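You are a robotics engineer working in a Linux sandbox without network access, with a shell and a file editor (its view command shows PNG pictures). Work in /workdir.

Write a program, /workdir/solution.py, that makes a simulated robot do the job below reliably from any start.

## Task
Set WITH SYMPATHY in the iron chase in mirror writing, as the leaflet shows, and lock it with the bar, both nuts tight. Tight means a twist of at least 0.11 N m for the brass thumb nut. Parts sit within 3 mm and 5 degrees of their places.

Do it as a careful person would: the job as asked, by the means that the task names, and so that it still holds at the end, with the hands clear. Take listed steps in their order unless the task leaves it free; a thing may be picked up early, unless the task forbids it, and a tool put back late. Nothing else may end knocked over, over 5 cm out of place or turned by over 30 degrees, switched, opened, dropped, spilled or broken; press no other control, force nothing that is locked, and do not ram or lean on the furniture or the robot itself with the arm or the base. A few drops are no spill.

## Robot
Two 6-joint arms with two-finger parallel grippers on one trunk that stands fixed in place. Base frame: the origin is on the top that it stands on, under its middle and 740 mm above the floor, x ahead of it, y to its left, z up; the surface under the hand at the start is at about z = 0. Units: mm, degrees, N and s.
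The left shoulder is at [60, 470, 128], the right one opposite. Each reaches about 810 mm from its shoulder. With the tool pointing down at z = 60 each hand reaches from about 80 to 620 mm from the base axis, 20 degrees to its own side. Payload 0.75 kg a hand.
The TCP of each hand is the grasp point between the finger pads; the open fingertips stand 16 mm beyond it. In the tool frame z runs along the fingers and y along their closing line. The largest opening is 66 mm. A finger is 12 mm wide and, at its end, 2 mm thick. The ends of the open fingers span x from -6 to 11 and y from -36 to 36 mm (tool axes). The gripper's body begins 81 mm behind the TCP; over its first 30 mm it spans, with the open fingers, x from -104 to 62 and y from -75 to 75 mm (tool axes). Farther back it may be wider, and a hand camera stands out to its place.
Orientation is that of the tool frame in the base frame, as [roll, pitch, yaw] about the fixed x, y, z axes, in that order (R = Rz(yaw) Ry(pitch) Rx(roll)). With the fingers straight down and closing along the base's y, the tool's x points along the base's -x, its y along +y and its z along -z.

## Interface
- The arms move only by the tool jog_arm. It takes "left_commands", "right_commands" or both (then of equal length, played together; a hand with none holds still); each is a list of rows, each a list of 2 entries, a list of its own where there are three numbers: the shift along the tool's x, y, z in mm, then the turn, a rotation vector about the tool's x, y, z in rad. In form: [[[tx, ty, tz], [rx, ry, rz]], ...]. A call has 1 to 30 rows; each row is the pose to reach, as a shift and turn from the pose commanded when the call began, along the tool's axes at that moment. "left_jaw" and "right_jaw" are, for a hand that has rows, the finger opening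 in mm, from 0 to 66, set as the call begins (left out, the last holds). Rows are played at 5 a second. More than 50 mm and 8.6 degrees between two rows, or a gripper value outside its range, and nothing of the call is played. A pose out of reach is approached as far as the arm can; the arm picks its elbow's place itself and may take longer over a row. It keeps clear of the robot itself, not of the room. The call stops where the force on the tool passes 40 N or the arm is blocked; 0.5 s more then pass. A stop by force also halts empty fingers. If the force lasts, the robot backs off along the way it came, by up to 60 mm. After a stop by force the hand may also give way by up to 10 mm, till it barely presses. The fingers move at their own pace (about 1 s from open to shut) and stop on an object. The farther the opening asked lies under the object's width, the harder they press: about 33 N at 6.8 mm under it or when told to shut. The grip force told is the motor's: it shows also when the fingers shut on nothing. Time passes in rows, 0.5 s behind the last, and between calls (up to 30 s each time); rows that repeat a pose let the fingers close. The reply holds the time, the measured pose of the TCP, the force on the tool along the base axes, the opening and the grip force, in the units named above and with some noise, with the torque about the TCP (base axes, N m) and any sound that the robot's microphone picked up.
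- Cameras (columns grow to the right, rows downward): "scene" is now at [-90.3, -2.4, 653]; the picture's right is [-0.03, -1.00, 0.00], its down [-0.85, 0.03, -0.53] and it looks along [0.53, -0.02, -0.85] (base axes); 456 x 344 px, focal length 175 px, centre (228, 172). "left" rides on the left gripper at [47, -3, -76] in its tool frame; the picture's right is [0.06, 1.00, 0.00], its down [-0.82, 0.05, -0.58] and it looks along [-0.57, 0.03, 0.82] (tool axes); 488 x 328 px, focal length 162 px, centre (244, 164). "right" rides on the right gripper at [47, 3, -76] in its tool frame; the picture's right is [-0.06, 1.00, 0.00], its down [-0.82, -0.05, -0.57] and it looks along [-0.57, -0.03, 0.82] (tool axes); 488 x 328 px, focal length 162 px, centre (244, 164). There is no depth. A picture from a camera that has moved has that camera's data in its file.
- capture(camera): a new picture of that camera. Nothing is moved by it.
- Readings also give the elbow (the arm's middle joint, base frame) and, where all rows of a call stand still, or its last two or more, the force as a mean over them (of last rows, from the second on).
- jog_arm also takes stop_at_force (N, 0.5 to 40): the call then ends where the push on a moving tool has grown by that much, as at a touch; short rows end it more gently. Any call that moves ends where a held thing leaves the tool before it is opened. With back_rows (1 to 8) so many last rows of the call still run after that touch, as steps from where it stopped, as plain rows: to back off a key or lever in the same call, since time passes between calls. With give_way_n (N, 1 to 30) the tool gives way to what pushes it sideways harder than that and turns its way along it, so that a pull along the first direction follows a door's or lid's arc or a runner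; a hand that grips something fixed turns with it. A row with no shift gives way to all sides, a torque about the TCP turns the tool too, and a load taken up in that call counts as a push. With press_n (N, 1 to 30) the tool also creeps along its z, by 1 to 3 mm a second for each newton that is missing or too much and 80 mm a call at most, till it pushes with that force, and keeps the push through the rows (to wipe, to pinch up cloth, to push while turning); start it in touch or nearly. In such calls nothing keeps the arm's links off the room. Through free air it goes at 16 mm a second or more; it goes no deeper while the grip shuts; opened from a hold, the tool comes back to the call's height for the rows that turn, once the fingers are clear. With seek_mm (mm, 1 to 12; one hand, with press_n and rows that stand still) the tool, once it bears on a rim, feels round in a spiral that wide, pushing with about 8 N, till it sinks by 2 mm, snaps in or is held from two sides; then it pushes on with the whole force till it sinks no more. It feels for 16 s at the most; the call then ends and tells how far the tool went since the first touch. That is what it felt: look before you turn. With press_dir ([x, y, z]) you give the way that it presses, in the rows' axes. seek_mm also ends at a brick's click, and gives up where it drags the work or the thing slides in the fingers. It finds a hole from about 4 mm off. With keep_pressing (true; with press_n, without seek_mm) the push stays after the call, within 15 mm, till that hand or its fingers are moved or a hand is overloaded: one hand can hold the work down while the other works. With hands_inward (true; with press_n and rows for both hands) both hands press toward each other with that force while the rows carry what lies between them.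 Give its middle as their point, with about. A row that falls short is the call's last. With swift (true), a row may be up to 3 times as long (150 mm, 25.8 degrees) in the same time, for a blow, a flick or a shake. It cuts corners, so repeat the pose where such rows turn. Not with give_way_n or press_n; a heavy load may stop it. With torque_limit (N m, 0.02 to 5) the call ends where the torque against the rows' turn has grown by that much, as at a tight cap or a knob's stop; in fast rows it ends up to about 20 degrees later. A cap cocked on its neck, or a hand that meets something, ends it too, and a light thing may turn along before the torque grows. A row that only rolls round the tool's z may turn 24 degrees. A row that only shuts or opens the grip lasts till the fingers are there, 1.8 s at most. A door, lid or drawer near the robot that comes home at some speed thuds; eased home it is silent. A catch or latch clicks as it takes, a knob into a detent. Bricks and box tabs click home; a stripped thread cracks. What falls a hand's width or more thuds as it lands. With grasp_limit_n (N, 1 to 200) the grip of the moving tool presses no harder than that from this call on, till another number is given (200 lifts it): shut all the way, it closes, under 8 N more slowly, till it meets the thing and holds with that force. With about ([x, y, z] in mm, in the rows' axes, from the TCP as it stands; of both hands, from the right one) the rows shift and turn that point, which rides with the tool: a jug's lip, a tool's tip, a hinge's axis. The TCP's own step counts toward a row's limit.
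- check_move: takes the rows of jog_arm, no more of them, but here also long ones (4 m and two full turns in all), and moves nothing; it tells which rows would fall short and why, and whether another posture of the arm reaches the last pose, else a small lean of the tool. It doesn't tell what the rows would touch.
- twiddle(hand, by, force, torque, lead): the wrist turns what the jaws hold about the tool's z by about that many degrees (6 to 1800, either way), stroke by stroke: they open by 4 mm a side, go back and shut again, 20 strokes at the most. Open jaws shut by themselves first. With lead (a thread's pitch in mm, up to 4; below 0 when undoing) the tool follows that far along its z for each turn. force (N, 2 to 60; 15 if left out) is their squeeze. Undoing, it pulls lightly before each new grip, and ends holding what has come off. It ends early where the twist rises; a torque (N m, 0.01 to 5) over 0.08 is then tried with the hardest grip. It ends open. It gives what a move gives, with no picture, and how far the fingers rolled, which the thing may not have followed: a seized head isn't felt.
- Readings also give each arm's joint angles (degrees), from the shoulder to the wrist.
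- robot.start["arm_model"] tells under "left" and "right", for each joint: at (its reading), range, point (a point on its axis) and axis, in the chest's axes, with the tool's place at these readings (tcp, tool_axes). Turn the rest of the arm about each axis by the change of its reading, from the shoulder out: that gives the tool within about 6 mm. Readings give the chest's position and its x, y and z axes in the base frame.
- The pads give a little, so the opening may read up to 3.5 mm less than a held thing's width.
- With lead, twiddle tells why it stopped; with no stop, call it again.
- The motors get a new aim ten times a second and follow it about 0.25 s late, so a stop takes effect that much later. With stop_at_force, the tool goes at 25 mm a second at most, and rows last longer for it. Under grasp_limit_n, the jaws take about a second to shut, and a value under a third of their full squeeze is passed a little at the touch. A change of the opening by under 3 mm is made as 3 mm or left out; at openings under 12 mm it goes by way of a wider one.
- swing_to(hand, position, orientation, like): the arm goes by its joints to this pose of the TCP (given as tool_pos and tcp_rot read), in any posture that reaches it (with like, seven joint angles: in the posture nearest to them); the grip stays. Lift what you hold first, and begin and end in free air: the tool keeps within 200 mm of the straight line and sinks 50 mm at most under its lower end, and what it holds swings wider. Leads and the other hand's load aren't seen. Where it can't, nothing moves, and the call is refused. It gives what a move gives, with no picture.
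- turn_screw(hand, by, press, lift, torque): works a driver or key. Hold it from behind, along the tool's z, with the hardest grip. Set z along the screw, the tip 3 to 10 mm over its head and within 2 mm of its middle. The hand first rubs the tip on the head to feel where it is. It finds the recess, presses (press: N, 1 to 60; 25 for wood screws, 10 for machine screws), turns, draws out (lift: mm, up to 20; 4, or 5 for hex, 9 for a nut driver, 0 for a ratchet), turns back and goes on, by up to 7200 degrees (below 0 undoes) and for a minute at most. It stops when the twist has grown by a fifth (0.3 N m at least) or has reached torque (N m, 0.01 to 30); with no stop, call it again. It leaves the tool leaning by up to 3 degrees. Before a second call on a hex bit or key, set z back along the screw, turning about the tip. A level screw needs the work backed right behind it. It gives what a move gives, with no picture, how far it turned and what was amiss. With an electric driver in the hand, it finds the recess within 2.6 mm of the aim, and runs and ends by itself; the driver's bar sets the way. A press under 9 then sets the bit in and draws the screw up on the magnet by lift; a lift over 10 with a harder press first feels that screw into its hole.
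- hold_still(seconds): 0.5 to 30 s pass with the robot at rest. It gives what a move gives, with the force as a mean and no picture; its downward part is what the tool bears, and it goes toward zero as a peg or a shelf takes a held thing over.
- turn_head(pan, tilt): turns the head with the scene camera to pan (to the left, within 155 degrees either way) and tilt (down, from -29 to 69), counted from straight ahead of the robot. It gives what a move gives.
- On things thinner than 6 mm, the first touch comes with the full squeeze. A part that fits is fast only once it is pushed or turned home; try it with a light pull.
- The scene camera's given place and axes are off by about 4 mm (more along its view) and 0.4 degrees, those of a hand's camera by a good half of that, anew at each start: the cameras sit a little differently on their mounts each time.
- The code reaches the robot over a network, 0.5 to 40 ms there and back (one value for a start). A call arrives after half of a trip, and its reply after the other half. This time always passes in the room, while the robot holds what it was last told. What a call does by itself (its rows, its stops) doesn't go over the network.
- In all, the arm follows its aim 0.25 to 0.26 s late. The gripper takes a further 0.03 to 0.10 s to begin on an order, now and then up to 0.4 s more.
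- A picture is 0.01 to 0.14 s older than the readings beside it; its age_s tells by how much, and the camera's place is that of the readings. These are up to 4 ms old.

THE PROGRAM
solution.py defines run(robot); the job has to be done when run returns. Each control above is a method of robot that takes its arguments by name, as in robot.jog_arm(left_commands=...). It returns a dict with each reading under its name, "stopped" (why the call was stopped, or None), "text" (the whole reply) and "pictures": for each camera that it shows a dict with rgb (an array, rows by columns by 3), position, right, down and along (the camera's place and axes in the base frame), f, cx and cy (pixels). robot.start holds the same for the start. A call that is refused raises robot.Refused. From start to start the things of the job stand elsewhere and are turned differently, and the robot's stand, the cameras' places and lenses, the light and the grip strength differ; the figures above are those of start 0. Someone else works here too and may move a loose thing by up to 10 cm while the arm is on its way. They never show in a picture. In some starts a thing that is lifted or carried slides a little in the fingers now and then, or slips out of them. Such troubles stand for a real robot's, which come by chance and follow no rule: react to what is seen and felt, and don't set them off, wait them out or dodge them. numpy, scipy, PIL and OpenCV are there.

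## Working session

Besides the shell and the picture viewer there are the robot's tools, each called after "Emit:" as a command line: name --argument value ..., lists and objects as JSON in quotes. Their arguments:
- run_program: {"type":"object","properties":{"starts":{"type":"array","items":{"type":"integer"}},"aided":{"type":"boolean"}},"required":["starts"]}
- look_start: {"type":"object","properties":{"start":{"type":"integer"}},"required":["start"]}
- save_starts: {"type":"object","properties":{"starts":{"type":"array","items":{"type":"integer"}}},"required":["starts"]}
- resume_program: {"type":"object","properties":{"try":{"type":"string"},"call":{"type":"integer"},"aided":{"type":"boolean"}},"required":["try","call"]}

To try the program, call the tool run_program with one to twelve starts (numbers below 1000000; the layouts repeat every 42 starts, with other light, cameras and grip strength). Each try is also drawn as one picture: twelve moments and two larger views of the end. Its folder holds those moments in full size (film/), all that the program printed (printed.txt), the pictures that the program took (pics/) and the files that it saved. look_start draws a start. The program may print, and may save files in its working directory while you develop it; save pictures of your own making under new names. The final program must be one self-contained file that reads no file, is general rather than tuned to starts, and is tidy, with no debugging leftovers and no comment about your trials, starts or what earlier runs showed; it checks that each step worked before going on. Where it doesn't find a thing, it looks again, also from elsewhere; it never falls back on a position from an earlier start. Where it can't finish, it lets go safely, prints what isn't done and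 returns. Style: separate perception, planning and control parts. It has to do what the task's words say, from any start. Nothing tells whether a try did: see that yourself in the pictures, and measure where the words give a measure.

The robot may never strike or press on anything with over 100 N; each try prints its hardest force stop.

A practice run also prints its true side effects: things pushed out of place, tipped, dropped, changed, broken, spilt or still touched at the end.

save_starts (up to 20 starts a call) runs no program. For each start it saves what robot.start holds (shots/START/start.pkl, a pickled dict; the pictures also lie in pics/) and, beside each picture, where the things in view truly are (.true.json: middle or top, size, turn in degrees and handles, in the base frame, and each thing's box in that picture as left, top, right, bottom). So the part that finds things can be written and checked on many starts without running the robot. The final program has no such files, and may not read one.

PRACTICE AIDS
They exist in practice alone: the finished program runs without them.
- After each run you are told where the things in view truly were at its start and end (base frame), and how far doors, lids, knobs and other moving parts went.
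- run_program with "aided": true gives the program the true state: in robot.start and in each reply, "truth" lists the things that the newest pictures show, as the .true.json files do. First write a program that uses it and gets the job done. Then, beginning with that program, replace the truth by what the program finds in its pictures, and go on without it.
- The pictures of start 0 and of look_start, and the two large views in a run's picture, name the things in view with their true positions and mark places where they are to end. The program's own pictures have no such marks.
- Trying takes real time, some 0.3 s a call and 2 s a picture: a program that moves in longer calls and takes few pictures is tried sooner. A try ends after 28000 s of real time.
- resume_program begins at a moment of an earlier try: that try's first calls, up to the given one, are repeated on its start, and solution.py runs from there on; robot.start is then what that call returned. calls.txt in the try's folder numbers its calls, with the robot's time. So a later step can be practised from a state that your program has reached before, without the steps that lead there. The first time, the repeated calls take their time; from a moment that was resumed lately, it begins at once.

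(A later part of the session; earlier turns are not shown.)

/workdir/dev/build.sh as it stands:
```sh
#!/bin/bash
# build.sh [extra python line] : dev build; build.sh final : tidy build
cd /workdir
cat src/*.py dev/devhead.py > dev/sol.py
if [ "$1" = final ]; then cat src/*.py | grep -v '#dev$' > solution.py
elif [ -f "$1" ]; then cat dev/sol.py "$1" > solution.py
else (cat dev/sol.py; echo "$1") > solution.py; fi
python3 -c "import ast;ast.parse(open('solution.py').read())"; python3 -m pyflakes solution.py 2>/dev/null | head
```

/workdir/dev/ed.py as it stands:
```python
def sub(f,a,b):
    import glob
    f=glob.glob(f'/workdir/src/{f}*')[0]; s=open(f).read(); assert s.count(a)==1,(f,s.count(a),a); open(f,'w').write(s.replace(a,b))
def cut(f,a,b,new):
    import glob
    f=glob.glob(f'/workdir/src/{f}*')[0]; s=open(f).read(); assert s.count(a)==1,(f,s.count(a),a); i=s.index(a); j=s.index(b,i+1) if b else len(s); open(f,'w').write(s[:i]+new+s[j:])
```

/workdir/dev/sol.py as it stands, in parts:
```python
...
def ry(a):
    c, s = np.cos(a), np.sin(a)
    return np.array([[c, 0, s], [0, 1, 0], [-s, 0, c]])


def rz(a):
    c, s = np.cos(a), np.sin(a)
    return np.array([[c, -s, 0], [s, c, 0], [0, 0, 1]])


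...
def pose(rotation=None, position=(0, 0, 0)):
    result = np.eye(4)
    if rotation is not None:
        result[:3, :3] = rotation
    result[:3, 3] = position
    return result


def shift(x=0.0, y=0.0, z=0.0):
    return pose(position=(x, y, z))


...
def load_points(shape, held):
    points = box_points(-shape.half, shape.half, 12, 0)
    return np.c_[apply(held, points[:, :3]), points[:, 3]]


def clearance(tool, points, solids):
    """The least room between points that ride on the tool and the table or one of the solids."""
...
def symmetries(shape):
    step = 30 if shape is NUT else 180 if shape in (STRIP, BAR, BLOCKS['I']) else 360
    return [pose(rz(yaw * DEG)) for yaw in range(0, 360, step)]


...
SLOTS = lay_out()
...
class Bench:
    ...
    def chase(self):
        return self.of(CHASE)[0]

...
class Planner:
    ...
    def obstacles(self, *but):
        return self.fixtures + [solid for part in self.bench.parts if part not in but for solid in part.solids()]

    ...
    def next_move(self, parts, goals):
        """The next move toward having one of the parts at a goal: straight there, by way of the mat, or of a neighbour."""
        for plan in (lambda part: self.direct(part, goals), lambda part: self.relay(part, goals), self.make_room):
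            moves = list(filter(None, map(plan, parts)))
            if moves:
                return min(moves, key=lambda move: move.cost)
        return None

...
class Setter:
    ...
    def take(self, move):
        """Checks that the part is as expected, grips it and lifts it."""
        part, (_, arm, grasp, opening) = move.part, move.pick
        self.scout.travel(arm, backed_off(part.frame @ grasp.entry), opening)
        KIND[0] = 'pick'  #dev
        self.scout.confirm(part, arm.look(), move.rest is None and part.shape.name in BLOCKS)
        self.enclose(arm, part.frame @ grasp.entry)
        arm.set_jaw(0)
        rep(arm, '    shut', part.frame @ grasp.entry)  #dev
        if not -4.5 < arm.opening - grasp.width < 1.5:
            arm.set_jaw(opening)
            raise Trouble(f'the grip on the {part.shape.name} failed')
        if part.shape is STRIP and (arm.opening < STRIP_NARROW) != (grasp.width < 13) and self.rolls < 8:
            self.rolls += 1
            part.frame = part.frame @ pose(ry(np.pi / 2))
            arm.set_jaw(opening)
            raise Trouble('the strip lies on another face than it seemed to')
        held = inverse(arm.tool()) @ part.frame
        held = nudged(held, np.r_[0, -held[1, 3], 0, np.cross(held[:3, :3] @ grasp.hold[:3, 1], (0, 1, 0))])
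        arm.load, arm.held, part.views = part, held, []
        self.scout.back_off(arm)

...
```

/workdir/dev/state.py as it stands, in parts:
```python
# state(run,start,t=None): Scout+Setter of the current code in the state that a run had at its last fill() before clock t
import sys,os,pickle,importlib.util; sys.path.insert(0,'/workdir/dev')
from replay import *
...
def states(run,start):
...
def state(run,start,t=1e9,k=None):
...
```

```bash
cd /workdir; for s in 142 143 144 145; do echo == $s; sed -n '/INJECT/,$p' runs/034_start$s/dev.txt | grep -E "INJECT|inject|move|shut|down|rest|TROUBLE|prop|HOME|study|  ->|search" | cut -c1-130; done
```

```text
== 142
INJECT roll
move 6 strip(83.9,-282.9,17.4) y170 t0 m0.95 g305 v7F right cost 11.1 open 28 tilt 0 roll 0 [  69.   -244.16   20.28]
    shut t 86.5 [-0.5 -0.8 -0.1 -0.1  0.1 -0.1] F [0.5, -0.1, 0.7] o 12.9 21.1
    down t 94.4 [ 0.9 -0.3  2.9  0.1 -0.2 -0. ] F [-1.5, -0.2, 5.3] o 12.9 21.5
    rest strip(68.8,-247.1,17.4) y-90 t13 m0.50 g8 v1? [ -0.22   2.93  -0.31 -77.43  -0.1    0.11]
study strip(68.8,-247.1,17.4) y-90 t13 m0.50 g8 v1?
   -> strip(68.1,-244.9,17.2) y-90 t29 m0.36 g-9 v4? strip(69.1,-237.3,17.4) y-90 t0 m0.89 g158 v4F
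INJECT roll
move 6 bar(72.1,0.0,18.5) y0 t0 m0.87 g191 v7F left cost 14.9 open 36 tilt 0 roll 0 [124.97 100.    24.08]
    shut t 123.7 [ 0.5  0.5  0.2 -0.   0.3  0.1] F [1.3, -1.3, 0.1] o 21.4 21.2
    down t 133.6 [ 0.5  0.5  3.6 -0.2 -0.1  0.2] F [-1.4, 2.2, 4.7] o 21.4 21.3
    rest bar(118.8,97.1,22.0) y-116 t90 m0.48 g8 v1F? [  3.76  -2.86  -0.     0.3  180.01   0.  ]
study bar(118.8,97.1,22.0) y-116 t90 m0.48 g8 v1F?
   -> bar(126.6,98.8,22.0) y178 t90 m0.44 g15 v4F? bar(130.2,95.8,32.7) y-178 t65 m0.48 g29 v4?
move 6 strip(69.1,-237.3,17.4) y-90 t0 m0.89 g158 v4F right cost 1.1 open 28 tilt 12 roll 0 direct
    shut t 160.4 [-0.1  0.4 -0.4  0.6 -0.3  0.1] F [1.2, 1.9, 0.5] o 12.9 21.1
    rest strip(-40.4,0.1,23.7) y1 t0 m0.87 g26 v1F [ 0.58 -0.76 -0.    0.    0.    0.48]
HOME 6 strip [-13.59  -0.1    0.     0.     0.     0.48] t 182.0 cpu 19
move 16 bar(130.2,95.8,32.7) y-178 t65 m0.48 g29 v4? left cost 8.0 open 36 tilt 47 roll 18 [92.  75.  18.5]
    shut t 197.8 [-0.4  0.1  0.6 -0.5 -0.  -0. ] F [0.3, -0.7, -0.6] o 0.0 16.7
TROUBLE the grip on the bar failed
move 16 nut(124.9,-14.9,21.5) y5 t0 m0.82 g83 v7F right cost 3.0 open 40 tilt 30 roll 0 [  67.96 -248.19   23.37]
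    shut t 217.8 [ 0.5  0.1  1.8  0.1  0.1 -0. ] F [-0.6, 0.1, 0.4] o 24.7 21.8
    down t 228.9 [ 0.5 -0.6  1.3 -0.  -0.1  0.2] F [1.1, -0.2, 0.8] o 24.7 20.9
    rest nut(70.4,-251.3,21.5) y90 t0 m0.90 g23 v1F [ 1.43 -1.25  0.    0.    0.    0.07]
study bar(129.8,97.2,33.0) y-177 t69 m0.48 g29 v5?
   -> bar(129.7,91.0,33.2) y-178 t68 m0.41 g11 v8? bar(135.8,99.2,18.5) y177 t0 m0.46 g46 v8F?
TROUBLE no way was found to grip a part
move 16 bar(135.8,99.2,18.5) y177 t0 m0.46 g46 v8F? left cost 7.5 open 28 tilt 18 roll 18 [ 92.  100.   18.5]
    shut t 266.0 [ 0.8  0.7 -0.6 -1.2  0.1 -0.2] F [2.2, -2.4, 2.1] o 24.3 21.4
TROUBLE the grip on the bar failed
move 16 bar(135.9,99.5,18.5) y178 t0 m0.46 g46 v8F? left cost 8.1 open 28 tilt 18 roll -18 [ 92.  100.   18.5]
    shut t 279.6 [-0.3  0.9  0.4 -0.2 -0.2 -0.2] F [1.3, -2.6, 0.9] o 24.0 21.1
TROUBLE the grip on the bar failed
move 16 bar(135.8,99.3,18.5) y177 t0 m0.46 g46 v8F? left cost 10.6 open 28 tilt 18 roll 18 [92.  75.  18.5]
    shut t 299.5 [-0.4 -0.3  1.7 -0.5  0.8  0.4] F [-0.8, 2.1, 1.5] o 23.5 21.3
TROUBLE the grip on the bar failed
move 16 bar(135.7,99.3,18.5) y178 t0 m0.46 g46 v8F? left cost 11.2 open 28 tilt 18 roll -18 [ 92.  100.   18.5]
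    shut t 314.4 [ 0.2 -0.1  1.7  0.   0.  -0.1] F [-1.8, 0.9, 0.5] o 23.6 21.0
TROUBLE the grip on the bar failed
move 16 bar(135.1,99.0,18.5) y179 t0 m0.46 g46 v1F? left cost 13.2 open 31 tilt 35 roll -18 [92.  75.  18.5]
    shut t 331.0 [ 0.1 -0.3  0.6  0.8 -0.9  0. ] F [1.1, 0.7, 1.7] o 24.3 21.0
TROUBLE the grip on the bar failed
move 16 bar(135.5,99.3,18.5) y179 t0 m0.46 g46 v2F? left cost 13.5 open 28 tilt 27 roll 18 [92.  75.  18.5]
    shut t 347.7 [ 0.9  0.5  0.3 -0.  -0.8  0.1] F [0.1, 0.5, 0.8] o 24.0 21.0
TROUBLE the grip on the bar failed
move 16 bar(136.2,98.5,18.5) y-179 t0 m0.46 g46 v1F? left cost 13.7 open 28 tilt 27 roll 18 [92.  50.  18.5]
TROUBLE the bar was not where it had been seen
move 16 bar(138.1,97.7,18.5) y-178 t0 m0.46 g46 v1F? left cost 14.4 open 28 tilt 18 roll -18 [92.  75.  18.5]
    shut t 364.5 [ 0.8  0.5  1.4 -0.3 -0.4  0.1] F [2.8, -3.4, 0.9] o 23.6 20.8
TROUBLE the grip on the bar failed
move 16 bar(138.2,97.7,18.5) y-177 t0 m0.46 g46 v2F? left cost 16.0 open 28 tilt 35 roll 18 [92.  50.  18.5]
TROUBLE the bar was not where it had been seen
move 16 bar(139.6,97.1,18.5) y-180 t0 m0.46 g46 v1F? left cost 17.1 open 28 tilt 18 roll 18 [92.  75.  18.5]
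    shut t 381.4 [-0.8 -0.5  1.2 -0.3  0.7  0. ] F [0.5, -1.1, -0.8] o 0.0 16.4
TROUBLE the grip on the bar failed
move 16 bar(139.6,96.5,18.5) y-179 t0 m0.46 g46 v2F? left cost 17.3 open 28 tilt 21 roll -18 [92.  50.  18.5]
    shut t 397.1 [ 0.4 -0.9  1.2  0.3 -0.  -0.3] F [-2.7, 3.0, -0.4] o 0.0 16.3
TROUBLE the grip on the bar failed
move 16 bar(139.6,95.7,18.5) y-180 t0 m0.46 g46 v3F? left cost 18.4 open 31 tilt 27 roll -18 [92.  50.  18.5]
    shut t 410.7 [ 0.6 -1.1  2.3 -0.1 -0.2 -0. ] F [-0.3, 0.8, 0.4] o 0.0 16.8
TROUBLE the grip on the bar failed
move 16 bar(138.9,95.9,18.5) y-180 t0 m0.46 g46 v4F? left cost 18.0 open 31 tilt 27 roll 18 [92.  50.  18.5]
    shut t 426.3 [-0.5 -0.5  0.9  0.2 -0.2  0.2] F [-1.0, 1.2, -1.4] o 0.0 16.7
TROUBLE the grip on the bar failed
move 16 bar(139.0,96.8,18.5) y-180 t0 m0.46 g46 v5F? left cost 21.1 open 28 tilt 21 roll -18 [92.  50.  18.5]
    shut t 441.6 [-0.3 -0.8  1.6 -0.  -0.5  0.1] F [-1.0, 2.3, -0.6] o 0.0 16.3
TROUBLE the grip on the bar failed
move 16 bar(139.5,96.1,18.5) y-180 t0 m0.46 g46 v6F? left cost 21.1 open 36 tilt 27 roll 18 [92.  50.  18.5]
    shut t 455.1 [ 0.8 -1.   2.3 -0.2 -0.3  0. ] F [1.3, -2.7, -0.4] o 0.0 16.2
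TROUBLE the grip on the bar failed
move 16 bar(139.3,96.1,18.5) y-180 t0 m0.46 g46 v7F? left cost 21.4 open 36 tilt 27 roll 18 [92.  50.  18.5]
    shut t 469.1 [-0.7 -0.2  1.6  0.7 -0.2  0. ] F [-1.0, 1.2, -1.5] o 0.0 16.9
TROUBLE the grip on the bar failed
move 16 bar(139.8,96.0,18.5) y-180 t0 m0.46 g46 v8F? left cost 22.2 open 36 tilt 27 roll -18 [92.  50.  18.5]
    shut t 484.7 [ 3.6  2.1  3.  -0.1 -0.5 -0.6] F [-0.8, 0.0, 1.5] o 0.0 16.5
TROUBLE the grip on the bar failed
move 16 bar(139.6,97.0,18.5) y-180 t0 m0.46 g46 v8F? left cost 24.5 open 36 tilt 27 roll 18 [92.  50.  18.5]
    shut t 502.4 [-0.6  0.   2.   0.  -0.1  0.2] F [-1.5, 1.7, -0.7] o 0.0 16.5
TROUBLE the grip on the bar failed
== 143
INJECT roll
move 6 strip(59.8,355.1,17.4) y151 t0 m0.92 g290 v7F left cost 11.1 open 28 tilt 0 roll 0 [ 69.   319.16  20.28]
    shut t 81.6 [ 1.2  0.3 -0.5  0.2 -0.3  0.2] F [0.4, 0.8, 0.0] o 12.9 29.1
    down t 88.9 [0.1 0.4 3.2 0.  0.1 0.2] F [-2.1, 0.3, 10.1] o 12.9 29.0
    rest strip(69.8,324.1,17.4) y91 t0 m0.90 g32 v1F [ 0.83 -0.87 -0.35 90.01  0.56  0.56]
INJECT roll
study bar(71.8,0.2,18.5) y0 t0 m0.87 g227 v7F
   -> bar(71.8,0.2,18.5) y0 t0 m0.91 g292 v8F bar(71.8,0.2,18.5) y0 t0 m0.91 g292 v8F
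inject failed no way was found to grip a part
move 6 strip(69.8,324.1,17.4) y91 t0 m0.90 g32 v1F left cost 0.1 open 28 tilt 0 roll 0 direct
    shut t 116.5 [-1.1 -0.5  0.4 -0.   0.3 -0.3] F [0.4, -0.4, -0.2] o 11.9 29.1
TROUBLE the strip lies on another face than it seemed to
move 6 strip(69.4,324.6,17.4) y-69 t90 m0.90 g32 v2F left cost 14.1 open 27 tilt 0 roll 0 [ 92.   269.31  20.24]
    shut t 129.7 [-0.3  0.2  0.6  0.1  0.1  0.1] F [-0.1, -0.3, -0.6] o 11.9 29.0
    down t 138.8 [ 1.  -0.1  2.4 -0.1 -0.1  0.1] F [0.2, 0.5, 4.7] o 11.9 28.9
    rest strip(91.2,274.9,17.4) y-90 t0 m0.94 g36 v1F [-0.83 -0.11 -0.   -0.    0.    0.09]
move 6 strip(91.2,274.9,17.4) y-90 t0 m0.94 g36 v1F left cost 0.1 open 28 tilt 0 roll 0 direct
    shut t 152.1 [ 0.9 -0.6  0.7 -0.2 -0.2 -0.1] F [0.1, 1.1, 0.9] o 12.9 29.3
    rest strip(-41.9,-1.5,23.7) y-0 t0 m0.83 g24 v1F [ 0.1  -0.21 -0.   -0.    0.   -0.04]
HOME 6 strip [-15.16  -1.68   0.    -0.     0.    -0.05] t 169.7 cpu 17
move 16 bar(71.8,0.2,18.5) y0 t0 m0.91 g292 v8F left cost 0.2 open 36 tilt 0 roll 0 direct
    shut t 176.2 [-0.  -0.9  0.7 -0.2 -0.1 -0. ] F [1.2, -0.3, 0.4] o 21.4 28.6
    rest bar(-90.7,-0.8,24.8) y0 t0 m0.92 g35 v1F [-0.08 -0.64  0.    0.   -0.    0.03]
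HOME 16 bar [-0.74 -1.02  0.    0.   -0.    0.03] t 196.5 cpu 18
== 144
INJECT roll
move 6 strip(126.9,-332.9,17.4) y97 t0 m0.90 g242 v7F right cost 11.9 open 28 tilt 0 roll 0 [  92.   -319.16   20.28]
    shut t 92.2 [-0.   0.1 -0.7 -0.   0.4  0.1] F [-1.5, -1.7, 0.4] o 12.8 32.6
    down t 101.6 [ 0.6  1.   3.2  0.4 -0.  -0.2] F [-0.2, -0.1, 3.8] o 12.8 32.3
    rest strip(91.9,-323.3,17.4) y-91 t0 m0.88 g32 v1F [ -0.07   1.7   -0.35 -90.01   0.55  -0.55]
INJECT roll
study bar(71.9,0.2,18.5) y-0 t0 m0.90 g226 v7F
   -> bar(71.9,0.3,18.5) y-0 t0 m0.87 g286 v8F bar(71.9,0.3,18.5) y0 t0 m0.85 g276 v8F
inject failed no way was found to grip a part
move 6 strip(91.9,-323.3,17.4) y-91 t0 m0.88 g32 v1F right cost 2.2 open 28 tilt 10 roll 0 [ -23.  -225.    17.4]
    shut t 128.6 [-0.2 -0.9 -0.1 -0.1  0.4 -0.2] F [0.7, 0.3, 0.1] o 12.0 33.2
TROUBLE the strip lies on another face than it seemed to
move 6 strip(90.9,-324.3,17.4) y-104 t90 m0.88 g32 v2F right cost 14.5 open 27 tilt 0 roll 0 [ -73.93 -247.15   20.24]
    shut t 142.0 [-0.2  0.2  0.4 -0.2  0.2 -0.1] F [1.2, 1.0, -0.2] o 12.0 32.8
    down t 150.4 [0.6 0.9 3.1 0.5 0.  0. ] F [-0.5, -1.1, 4.8] o 12.0 33.2
    rest strip(-69.2,-248.7,17.4) y151 t0 m0.91 g30 v1F [-0.24  1.29 -0.    0.    0.    0.64]
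move 6 strip(-69.2,-248.7,17.4) y151 t0 m0.91 g30 v1F left cost 1.0 open 28 tilt 0 roll 0 direct
    shut t 168.2 [ 0.1  0.8  1.2  0.2 -0.2 -0.1] F [0.3, 0.4, 0.1] o 12.8 32.8
    rest strip(-40.9,-1.1,23.7) y180 t0 m0.75 g20 v1F [-0.92  0.07 -0.   -0.    0.   -0.05]
HOME 6 strip [-14.21  -1.31  -0.    -0.     0.    -0.06] t 186.5 cpu 18
move 16 bar(71.9,0.3,18.5) y-0 t0 m0.87 g286 v8F left cost 0.2 open 36 tilt 0 roll 0 direct
    shut t 198.5 [ 0.1  0.2  1.2  0.3  0.1 -0. ] F [0.0, -0.2, -0.2] o 21.2 33.2
    rest bar(-89.9,-0.7,24.8) y0 t0 m0.91 g35 v1F [ 0.18  0.59  0.    0.    0.   -0.1 ]
HOME 16 bar [ 0.31 -0.67  0.    0.    0.   -0.1 ] t 218.5 cpu 19
== 145
INJECT roll
move 6 strip(92.9,365.0,17.4) y101 t0 m0.89 g248 v7F left cost 11.3 open 28 tilt 0 roll 0 [ 23.   330.84  20.28]
    shut t 87.5 [ 0.7 -0.8 -0.2 -0.3 -0.1  0.2] F [3.1, 0.3, -0.1] o 12.8 33.0
    down t 96.9 [ 0.1 -0.6  2.8 -0.1 -0.6  0. ] F [-3.4, -3.1, 9.8] o 12.8 33.0
    rest strip(22.5,325.7,17.4) y-90 t0 m0.93 g35 v1F [ -0.49   0.7   -0.35 -90.01  -0.24   0.24]
INJECT roll
study bar(121.7,-167.2,18.5) y5 t0 m0.87 g272 v7F
   -> bar(121.7,-166.9,18.5) y5 t0 m0.86 g311 v8F bar(123.7,-169.7,29.0) y5 t21 m0.45 g34 v8?
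inject failed no way was found to grip a part
move 6 strip(22.5,325.7,17.4) y-90 t0 m0.93 g35 v1F left cost 0.1 open 28 tilt 0 roll 0 direct
    shut t 122.7 [ 0.2 -1.   0.6  0.1  0.2  0.3] F [0.0, -0.5, 0.5] o 11.8 32.9
TROUBLE the strip lies on another face than it seemed to
move 6 strip(23.8,325.3,17.4) y102 t90 m0.93 g35 v2F left cost 13.6 open 27 tilt 0 roll 0 [ -2.85 245.07  20.24]
    shut t 136.3 [-0.  -0.5  0.   0.1  0.   0.3] F [-1.8, -0.2, -0.1] o 11.8 33.5
    down t 143.2 [ 0.8  0.6  2.4  0.1 -0.1  0.2] F [1.9, 0.6, 8.0] o 11.8 33.4
    rest strip(2.5,251.3,17.4) y-119 t0 m0.89 g31 v1F [ 2.46  1.3  -0.   -0.    0.    0.56]
move 6 strip(2.5,251.3,17.4) y-119 t0 m0.89 g31 v1F left cost 0.1 open 28 tilt 0 roll 0 direct
    shut t 157.9 [-0.9 -0.6 -0.6 -0.2  0.   0.2] F [1.7, 0.7, 0.8] o 12.8 33.0
    rest strip(-41.3,0.1,23.7) y0 t0 m0.76 g21 v1F [ 0.78  0.18 -0.   -0.    0.    0.05]
HOME 6 strip [-14.32  -0.13   0.    -0.     0.     0.05] t 175.6 cpu 19
move 16 bar(121.7,-166.9,18.5) y5 t0 m0.86 g311 v8F left cost 4.4 open 36 tilt 10 roll 10 [  92.  -100.    18.5]
    shut t 186.8 [-0.4  0.4 -0.6  0.   0.2  0.1] F [0.2, -0.5, 3.1] o 22.5 32.7
    down t 195.8 [-0.1  0.2 -0.2  0.   0.1  0. ] F [1.0, -1.2, 0.7] o 21.2 33.1
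    rest bar(91.6,-98.7,18.5) y-150 t0 m0.90 g38 v1F [-0.38  1.27  0.   -0.    0.   -0.09]
move 16 bar(91.6,-98.7,18.5) y-150 t0 m0.90 g38 v1F left cost 0.2 open 36 tilt 0 roll 0 direct
    shut t 208.2 [ 0.1  0.1 -0.8  0.   0.1 -0.2] F [-1.9, 1.9, -0.1] o 21.2 33.2
    rest bar(-90.6,0.0,24.8) y-0 t0 m0.88 g34 v1F [-0.03  0.35  0.    0.   -0.   -0.16]
HOME 16 bar [-0.68 -0.19  0.    0.   -0.   -0.16] t 233.8 cpu 20
```

```bash
cd /workdir; python3 dev/replay.py 34 142 135 156 1
```

```text
[(140.0, 'rest', 126), (142.7, 'rest', 128), (145.5, 'rest', 130), (150.6, 'rest', 133), (153.5, 'pick', 135)]
```

View /workdir/tmp/o.png

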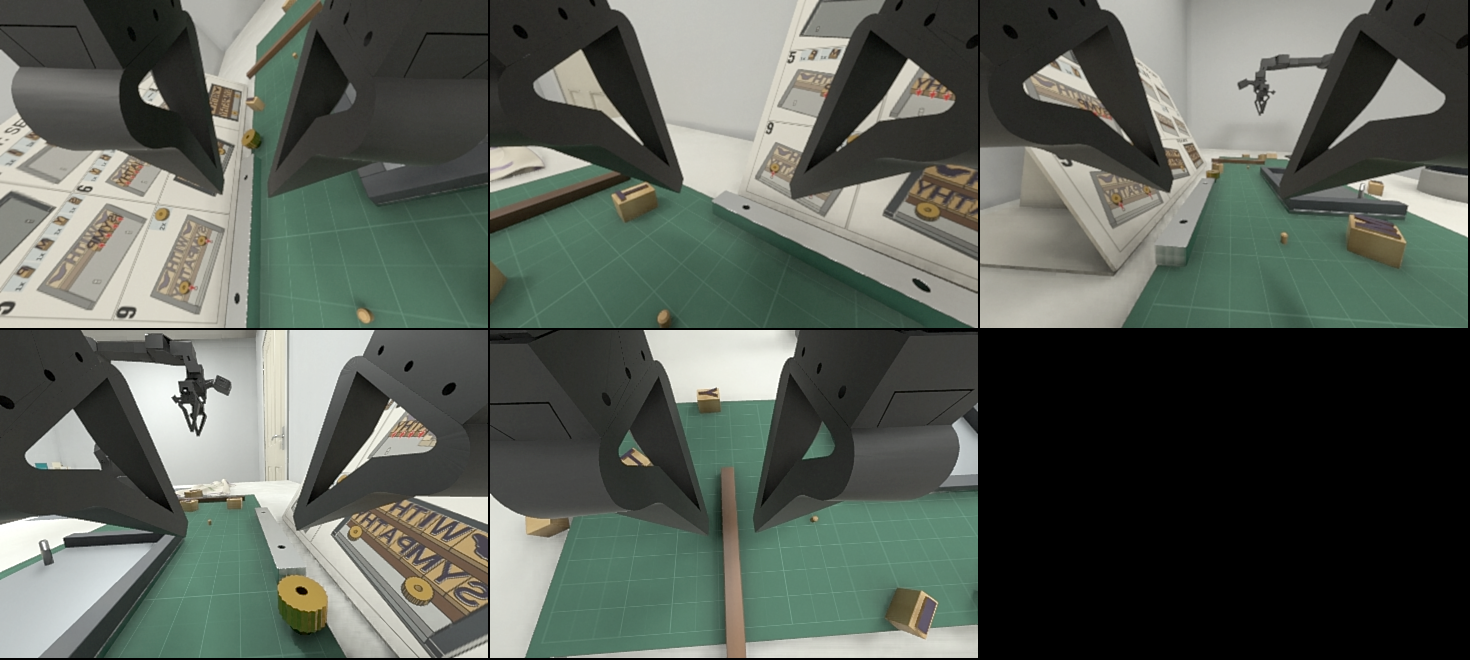

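```bash
cd /workdir; python3 - <<'EOF'
import sys; sys.path.insert(0,'/workdir/dev')
from ed import *
sub('80',"if not -4.5 < arm.opening - grasp.width < 1.5:","if not -4.5 < arm.opening - grasp.width < 1.5 + 12 * abs(grasp.roll):")
EOF
dev/build.sh; cat > tmp/e_side.py <<'EOF'
import sys,time; sys.path.insert(0,'/workdir/dev')
from state import *
rng=np.random.default_rng(int(sys.argv[1])); res=[]
for start in (113,114,115,116,117,118,119,120,121,122,123,124)[int(sys.argv[1])::2]:
    S=states(30,start)
    for idx,shape in ((6,sol.STRIP),(15,sol.STRIP),(16,sol.BAR)):
        k=[k for k,s in enumerate(S) if [i for i,f in enumerate(s['filled']) if f is None][0]==idx][0]
        sc,st=state(30,start,k=k); out=''
        p=[p for p in sc.bench.loose if p.shape is shape][0]
        for q in [q for q in sc.bench.loose if q.shape is shape and q is not p]: pass
        n=0
        while n<5:
            xy=rng.uniform(-1,1,2)*(125,350 if shape is sol.STRIP else 220)
            p.frame=pose(rz(rng.uniform(0,6.3))@ry(np.pi/2),(*xy,11+shape.half[0]))
            if sol.clearance(shift(z=1)@p.frame,sol.load_points(shape,np.eye(4)),sc.planner.obstacles(p)[1:])<1: continue
            n+=1; t=time.time()
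            goals=[sc.bench.chase.frame@sol.SLOTS[idx].frame@x for x in sol.symmetries(shape)]
            m=sc.planner.next_move([p],goals)
            out+=f" {'NONE' if m is None else ('other' if m.part is not p else 'ok')+f'({m.target[0,3]:.0f},{m.target[1,3]:.0f})'}@{xy[0]:.0f},{xy[1]:.0f}/{time.time()-t:.0f}s"
        print(start,idx,out,flush=True)
EOF
(python3 tmp/e_side.py 0 > tmp/a.txt 2>&1 & python3 tmp/e_side.py 1 > tmp/b.txt 2>&1; wait); cat tmp/a.txt tmp/b.txt
```

```text
113 6  ok(-51,-197)@-41,-245/1s ok(-49,-170)@-24,-211/1s ok(-3,320)@-75,309/0s ok(-3,320)@-21,164/1s ok(66,320)@107,328/1s
113 15  ok(43,270)@91,337/1s ok(-49,270)@-88,331/1s ok(43,270)@75,296/1s ok(-72,245)@-108,239/1s ok(-49,-195)@16,-169/1s
113 16  ok(-50,-168)@115,-57/1s ok(-30,221)@23,153/0s ok(-27,243)@-3,210/0s ok(-50,-193)@18,-217/0s ok(-50,-193)@56,-181/0s
115 6  NONE@93,-19/4s ok(66,245)@66,291/0s ok(-120,-222)@-107,-301/0s ok(69,219)@77,-8/1s ok(66,245)@-79,324/1s
115 15  ok(66,270)@39,290/1s ok(66,245)@124,197/0s ok(66,245)@52,202/1s ok(-98,200)@-44,208/1s ok(66,270)@61,246/1s
115 16  ok(73,-243)@86,-33/0s ok(-73,168)@99,37/0s ok(-73,168)@-4,175/0s ok(65,-243)@111,-132/1s ok(-73,168)@80,37/0s
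117 6  ok(-49,-320)@-61,-299/1s ok(-3,-320)@56,-292/0s ok(-49,295)@-76,312/0s ok(-3,-320)@62,-289/1s ok(-72,-195)@-26,-208/1s
117 15  ok(-49,-245)@-101,-347/1s ok(46,294)@54,336/1s ok(66,245)@121,236/1s ok(-49,-195)@7,-191/1s ok(43,245)@43,182/1s
117 16  ok(65,243)@118,175/1s ok(-53,-196)@38,-111/0s ok(-50,-193)@-89,-214/0s ok(46,241)@54,-7/0s ok(-50,-193)@3,-134/0s
119 6  ok(-49,195)@24,156/0s ok(-95,-170)@-48,-188/1s ok(-49,195)@-84,215/1s ok(-72,-170)@-36,-194/1s ok(-49,195)@-7,277/1s
119 15  ok(-49,195)@-46,273/1s ok(-72,170)@-123,155/1s ok(-49,170)@-31,146/1s ok(-72,195)@-89,174/1s ok(-95,-170)@-18,-254/1s
119 16  ok(-73,168)@-36,183/0s ok(-50,218)@-57,193/0s ok(-50,168)@-79,-114/1s ok(-78,-200)@64,-168/0s ok(-50,168)@25,127/0s
121 6  ok(66,295)@88,272/1s ok(-49,-245)@-6,-259/1s ok(20,320)@-20,324/1s ok(-49,-245)@113,-329/1s ok(66,295)@90,273/1s
121 15  ok(-72,170)@-18,236/1s ok(-49,320)@-75,301/1s ok(-72,-220)@-29,-228/1s ok(46,-269)@89,-257/1s ok(-72,195)@-26,203/1s
121 16  ok(-73,-218)@58,29/0s ok(99,46)@-79,124/0s ok(99,46)@-116,214/0s ok(99,46)@-94,153/0s ok(99,46)@-63,120/0s
123 6  ok(-69,144)@-8,-122/1s ok(-72,-170)@-37,-342/1s ok(-51,-197)@110,-104/1s ok(-23,344)@-50,333/1s ok(-72,-170)@-32,-202/1s
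123 15  ok(-75,200)@-15,347/1s ok(-72,-170)@65,-297/1s ok(-69,169)@-62,227/1s ok(-95,-170)@-72,-259/1s ok(-72,-170)@99,-192/1s
123 16  ok(-27,168)@16,-136/0s ok(-27,168)@102,111/0s ok(-27,168)@67,-76/0s ok(-27,168)@97,168/0s ok(-27,168)@99,158/0s
114 6  ok(-3,-220)@112,-132/0s ok(-3,-220)@82,-64/1s ok(-28,-197)@-74,-166/1s ok(-3,-220)@4,-269/1s ok(-72,270)@-88,224/1s
114 15  ok(46,-244)@72,-216/1s ok(-49,-270)@-77,-293/1s ok(-49,-295)@-56,-345/1s ok(-26,220)@55,235/1s ok(66,-245)@116,-245/1s
114 16  ok(-53,196)@82,170/0s ok(-27,-218)@83,-192/0s ok(-73,-168)@-98,-131/0s ok(-50,-168)@85,-48/0s ok(-53,196)@-75,215/0s
116 6  ok(20,-245)@101,-338/0s ok(-26,220)@26,214/0s ok(-49,-195)@-93,-194/1s ok(-49,245)@-28,204/0s ok(-26,220)@90,163/1s
116 15  ok(-26,220)@-53,198/1s ok(-49,220)@-106,324/1s ok(-72,-195)@-117,-219/1s ok(-26,-220)@18,-239/1s ok(-72,-195)@-114,-228/1s
116 16  ok(-73,-193)@-53,-177/0s ok(-73,-193)@-29,-211/0s ok(-50,193)@94,-36/0s ok(-73,-193)@-119,-191/0s ok(-50,193)@36,197/0s
118 6  ok(-49,320)@-91,339/1s ok(-74,-297)@-34,-309/1s ok(-98,-200)@-58,-152/1s ok(-95,245)@-72,195/1s ok(69,-344)@83,-314/1s
118 15  ok(43,295)@78,297/1s ok(-49,-220)@-18,-264/1s ok(-26,220)@48,233/1s ok(-26,220)@111,219/1s ok(-49,270)@-53,313/1s
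118 16  ok(-50,-193)@52,-84/0s ok(-50,193)@-7,132/0s ok(-53,196)@-83,183/0s ok(-50,-193)@64,-82/0s ok(-50,193)@13,187/0s
120 6  ok(-49,270)@-53,324/1s ok(43,270)@54,325/1s ok(66,245)@97,284/1s ok(-74,-197)@-120,-148/1s ok(-74,-197)@-120,-235/1s
120 15  ok(-74,-197)@-119,-232/1s ok(-72,-170)@-104,-131/1s ok(-72,-170)@-32,-121/1s ok(-49,270)@-43,311/1s ok(66,245)@109,281/1s
120 16  ok(-50,193)@44,97/0s ok(-73,193)@-101,180/0s ok(-53,196)@-81,142/0s ok(-76,-221)@-81,-189/0s ok(-73,-168)@-108,-180/0s
122 6  ok(-72,-170)@4,-260/1s ok(74,253)@1,301/0s ok(92,256)@92,290/1s ok(-72,-170)@-66,-325/0s ok(-72,-170)@-38,-292/1s
122 15  ok(72,280)@90,295/1s ok(-74,-197)@-17,-347/1s ok(-72,-170)@65,-239/1s ok(-49,170)@3,204/1s ok(-72,-170)@-32,-268/1s
122 16  ok(-50,168)@75,172/0s ok(-50,168)@-16,135/0s ok(-50,168)@-84,142/0s ok(-50,168)@-17,170/0s ok(99,-46)@91,-156/0s
124 6  ok(-95,170)@-17,-159/1s ok(-26,320)@123,319/1s ok(-95,195)@-106,260/1s ok(-72,-170)@75,-117/1s ok(-49,295)@-77,289/1s
124 15  ok(23,244)@53,260/1s ok(23,269)@41,298/1s ok(-49,195)@36,211/1s ok(-26,245)@-12,297/1s ok(-49,195)@-86,331/1s
124 16  ok(-50,193)@-88,208/0s ok(-50,193)@115,134/1s ok(-50,168)@-59,205/0s ok(99,-46)@68,-172/0s ok(99,-46)@44,-193/0s
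```

```bash
cd /workdir; dev/build.sh; rm -rf tmp/src_035; cp -r src tmp/src_035
```

```text
(no output)
```

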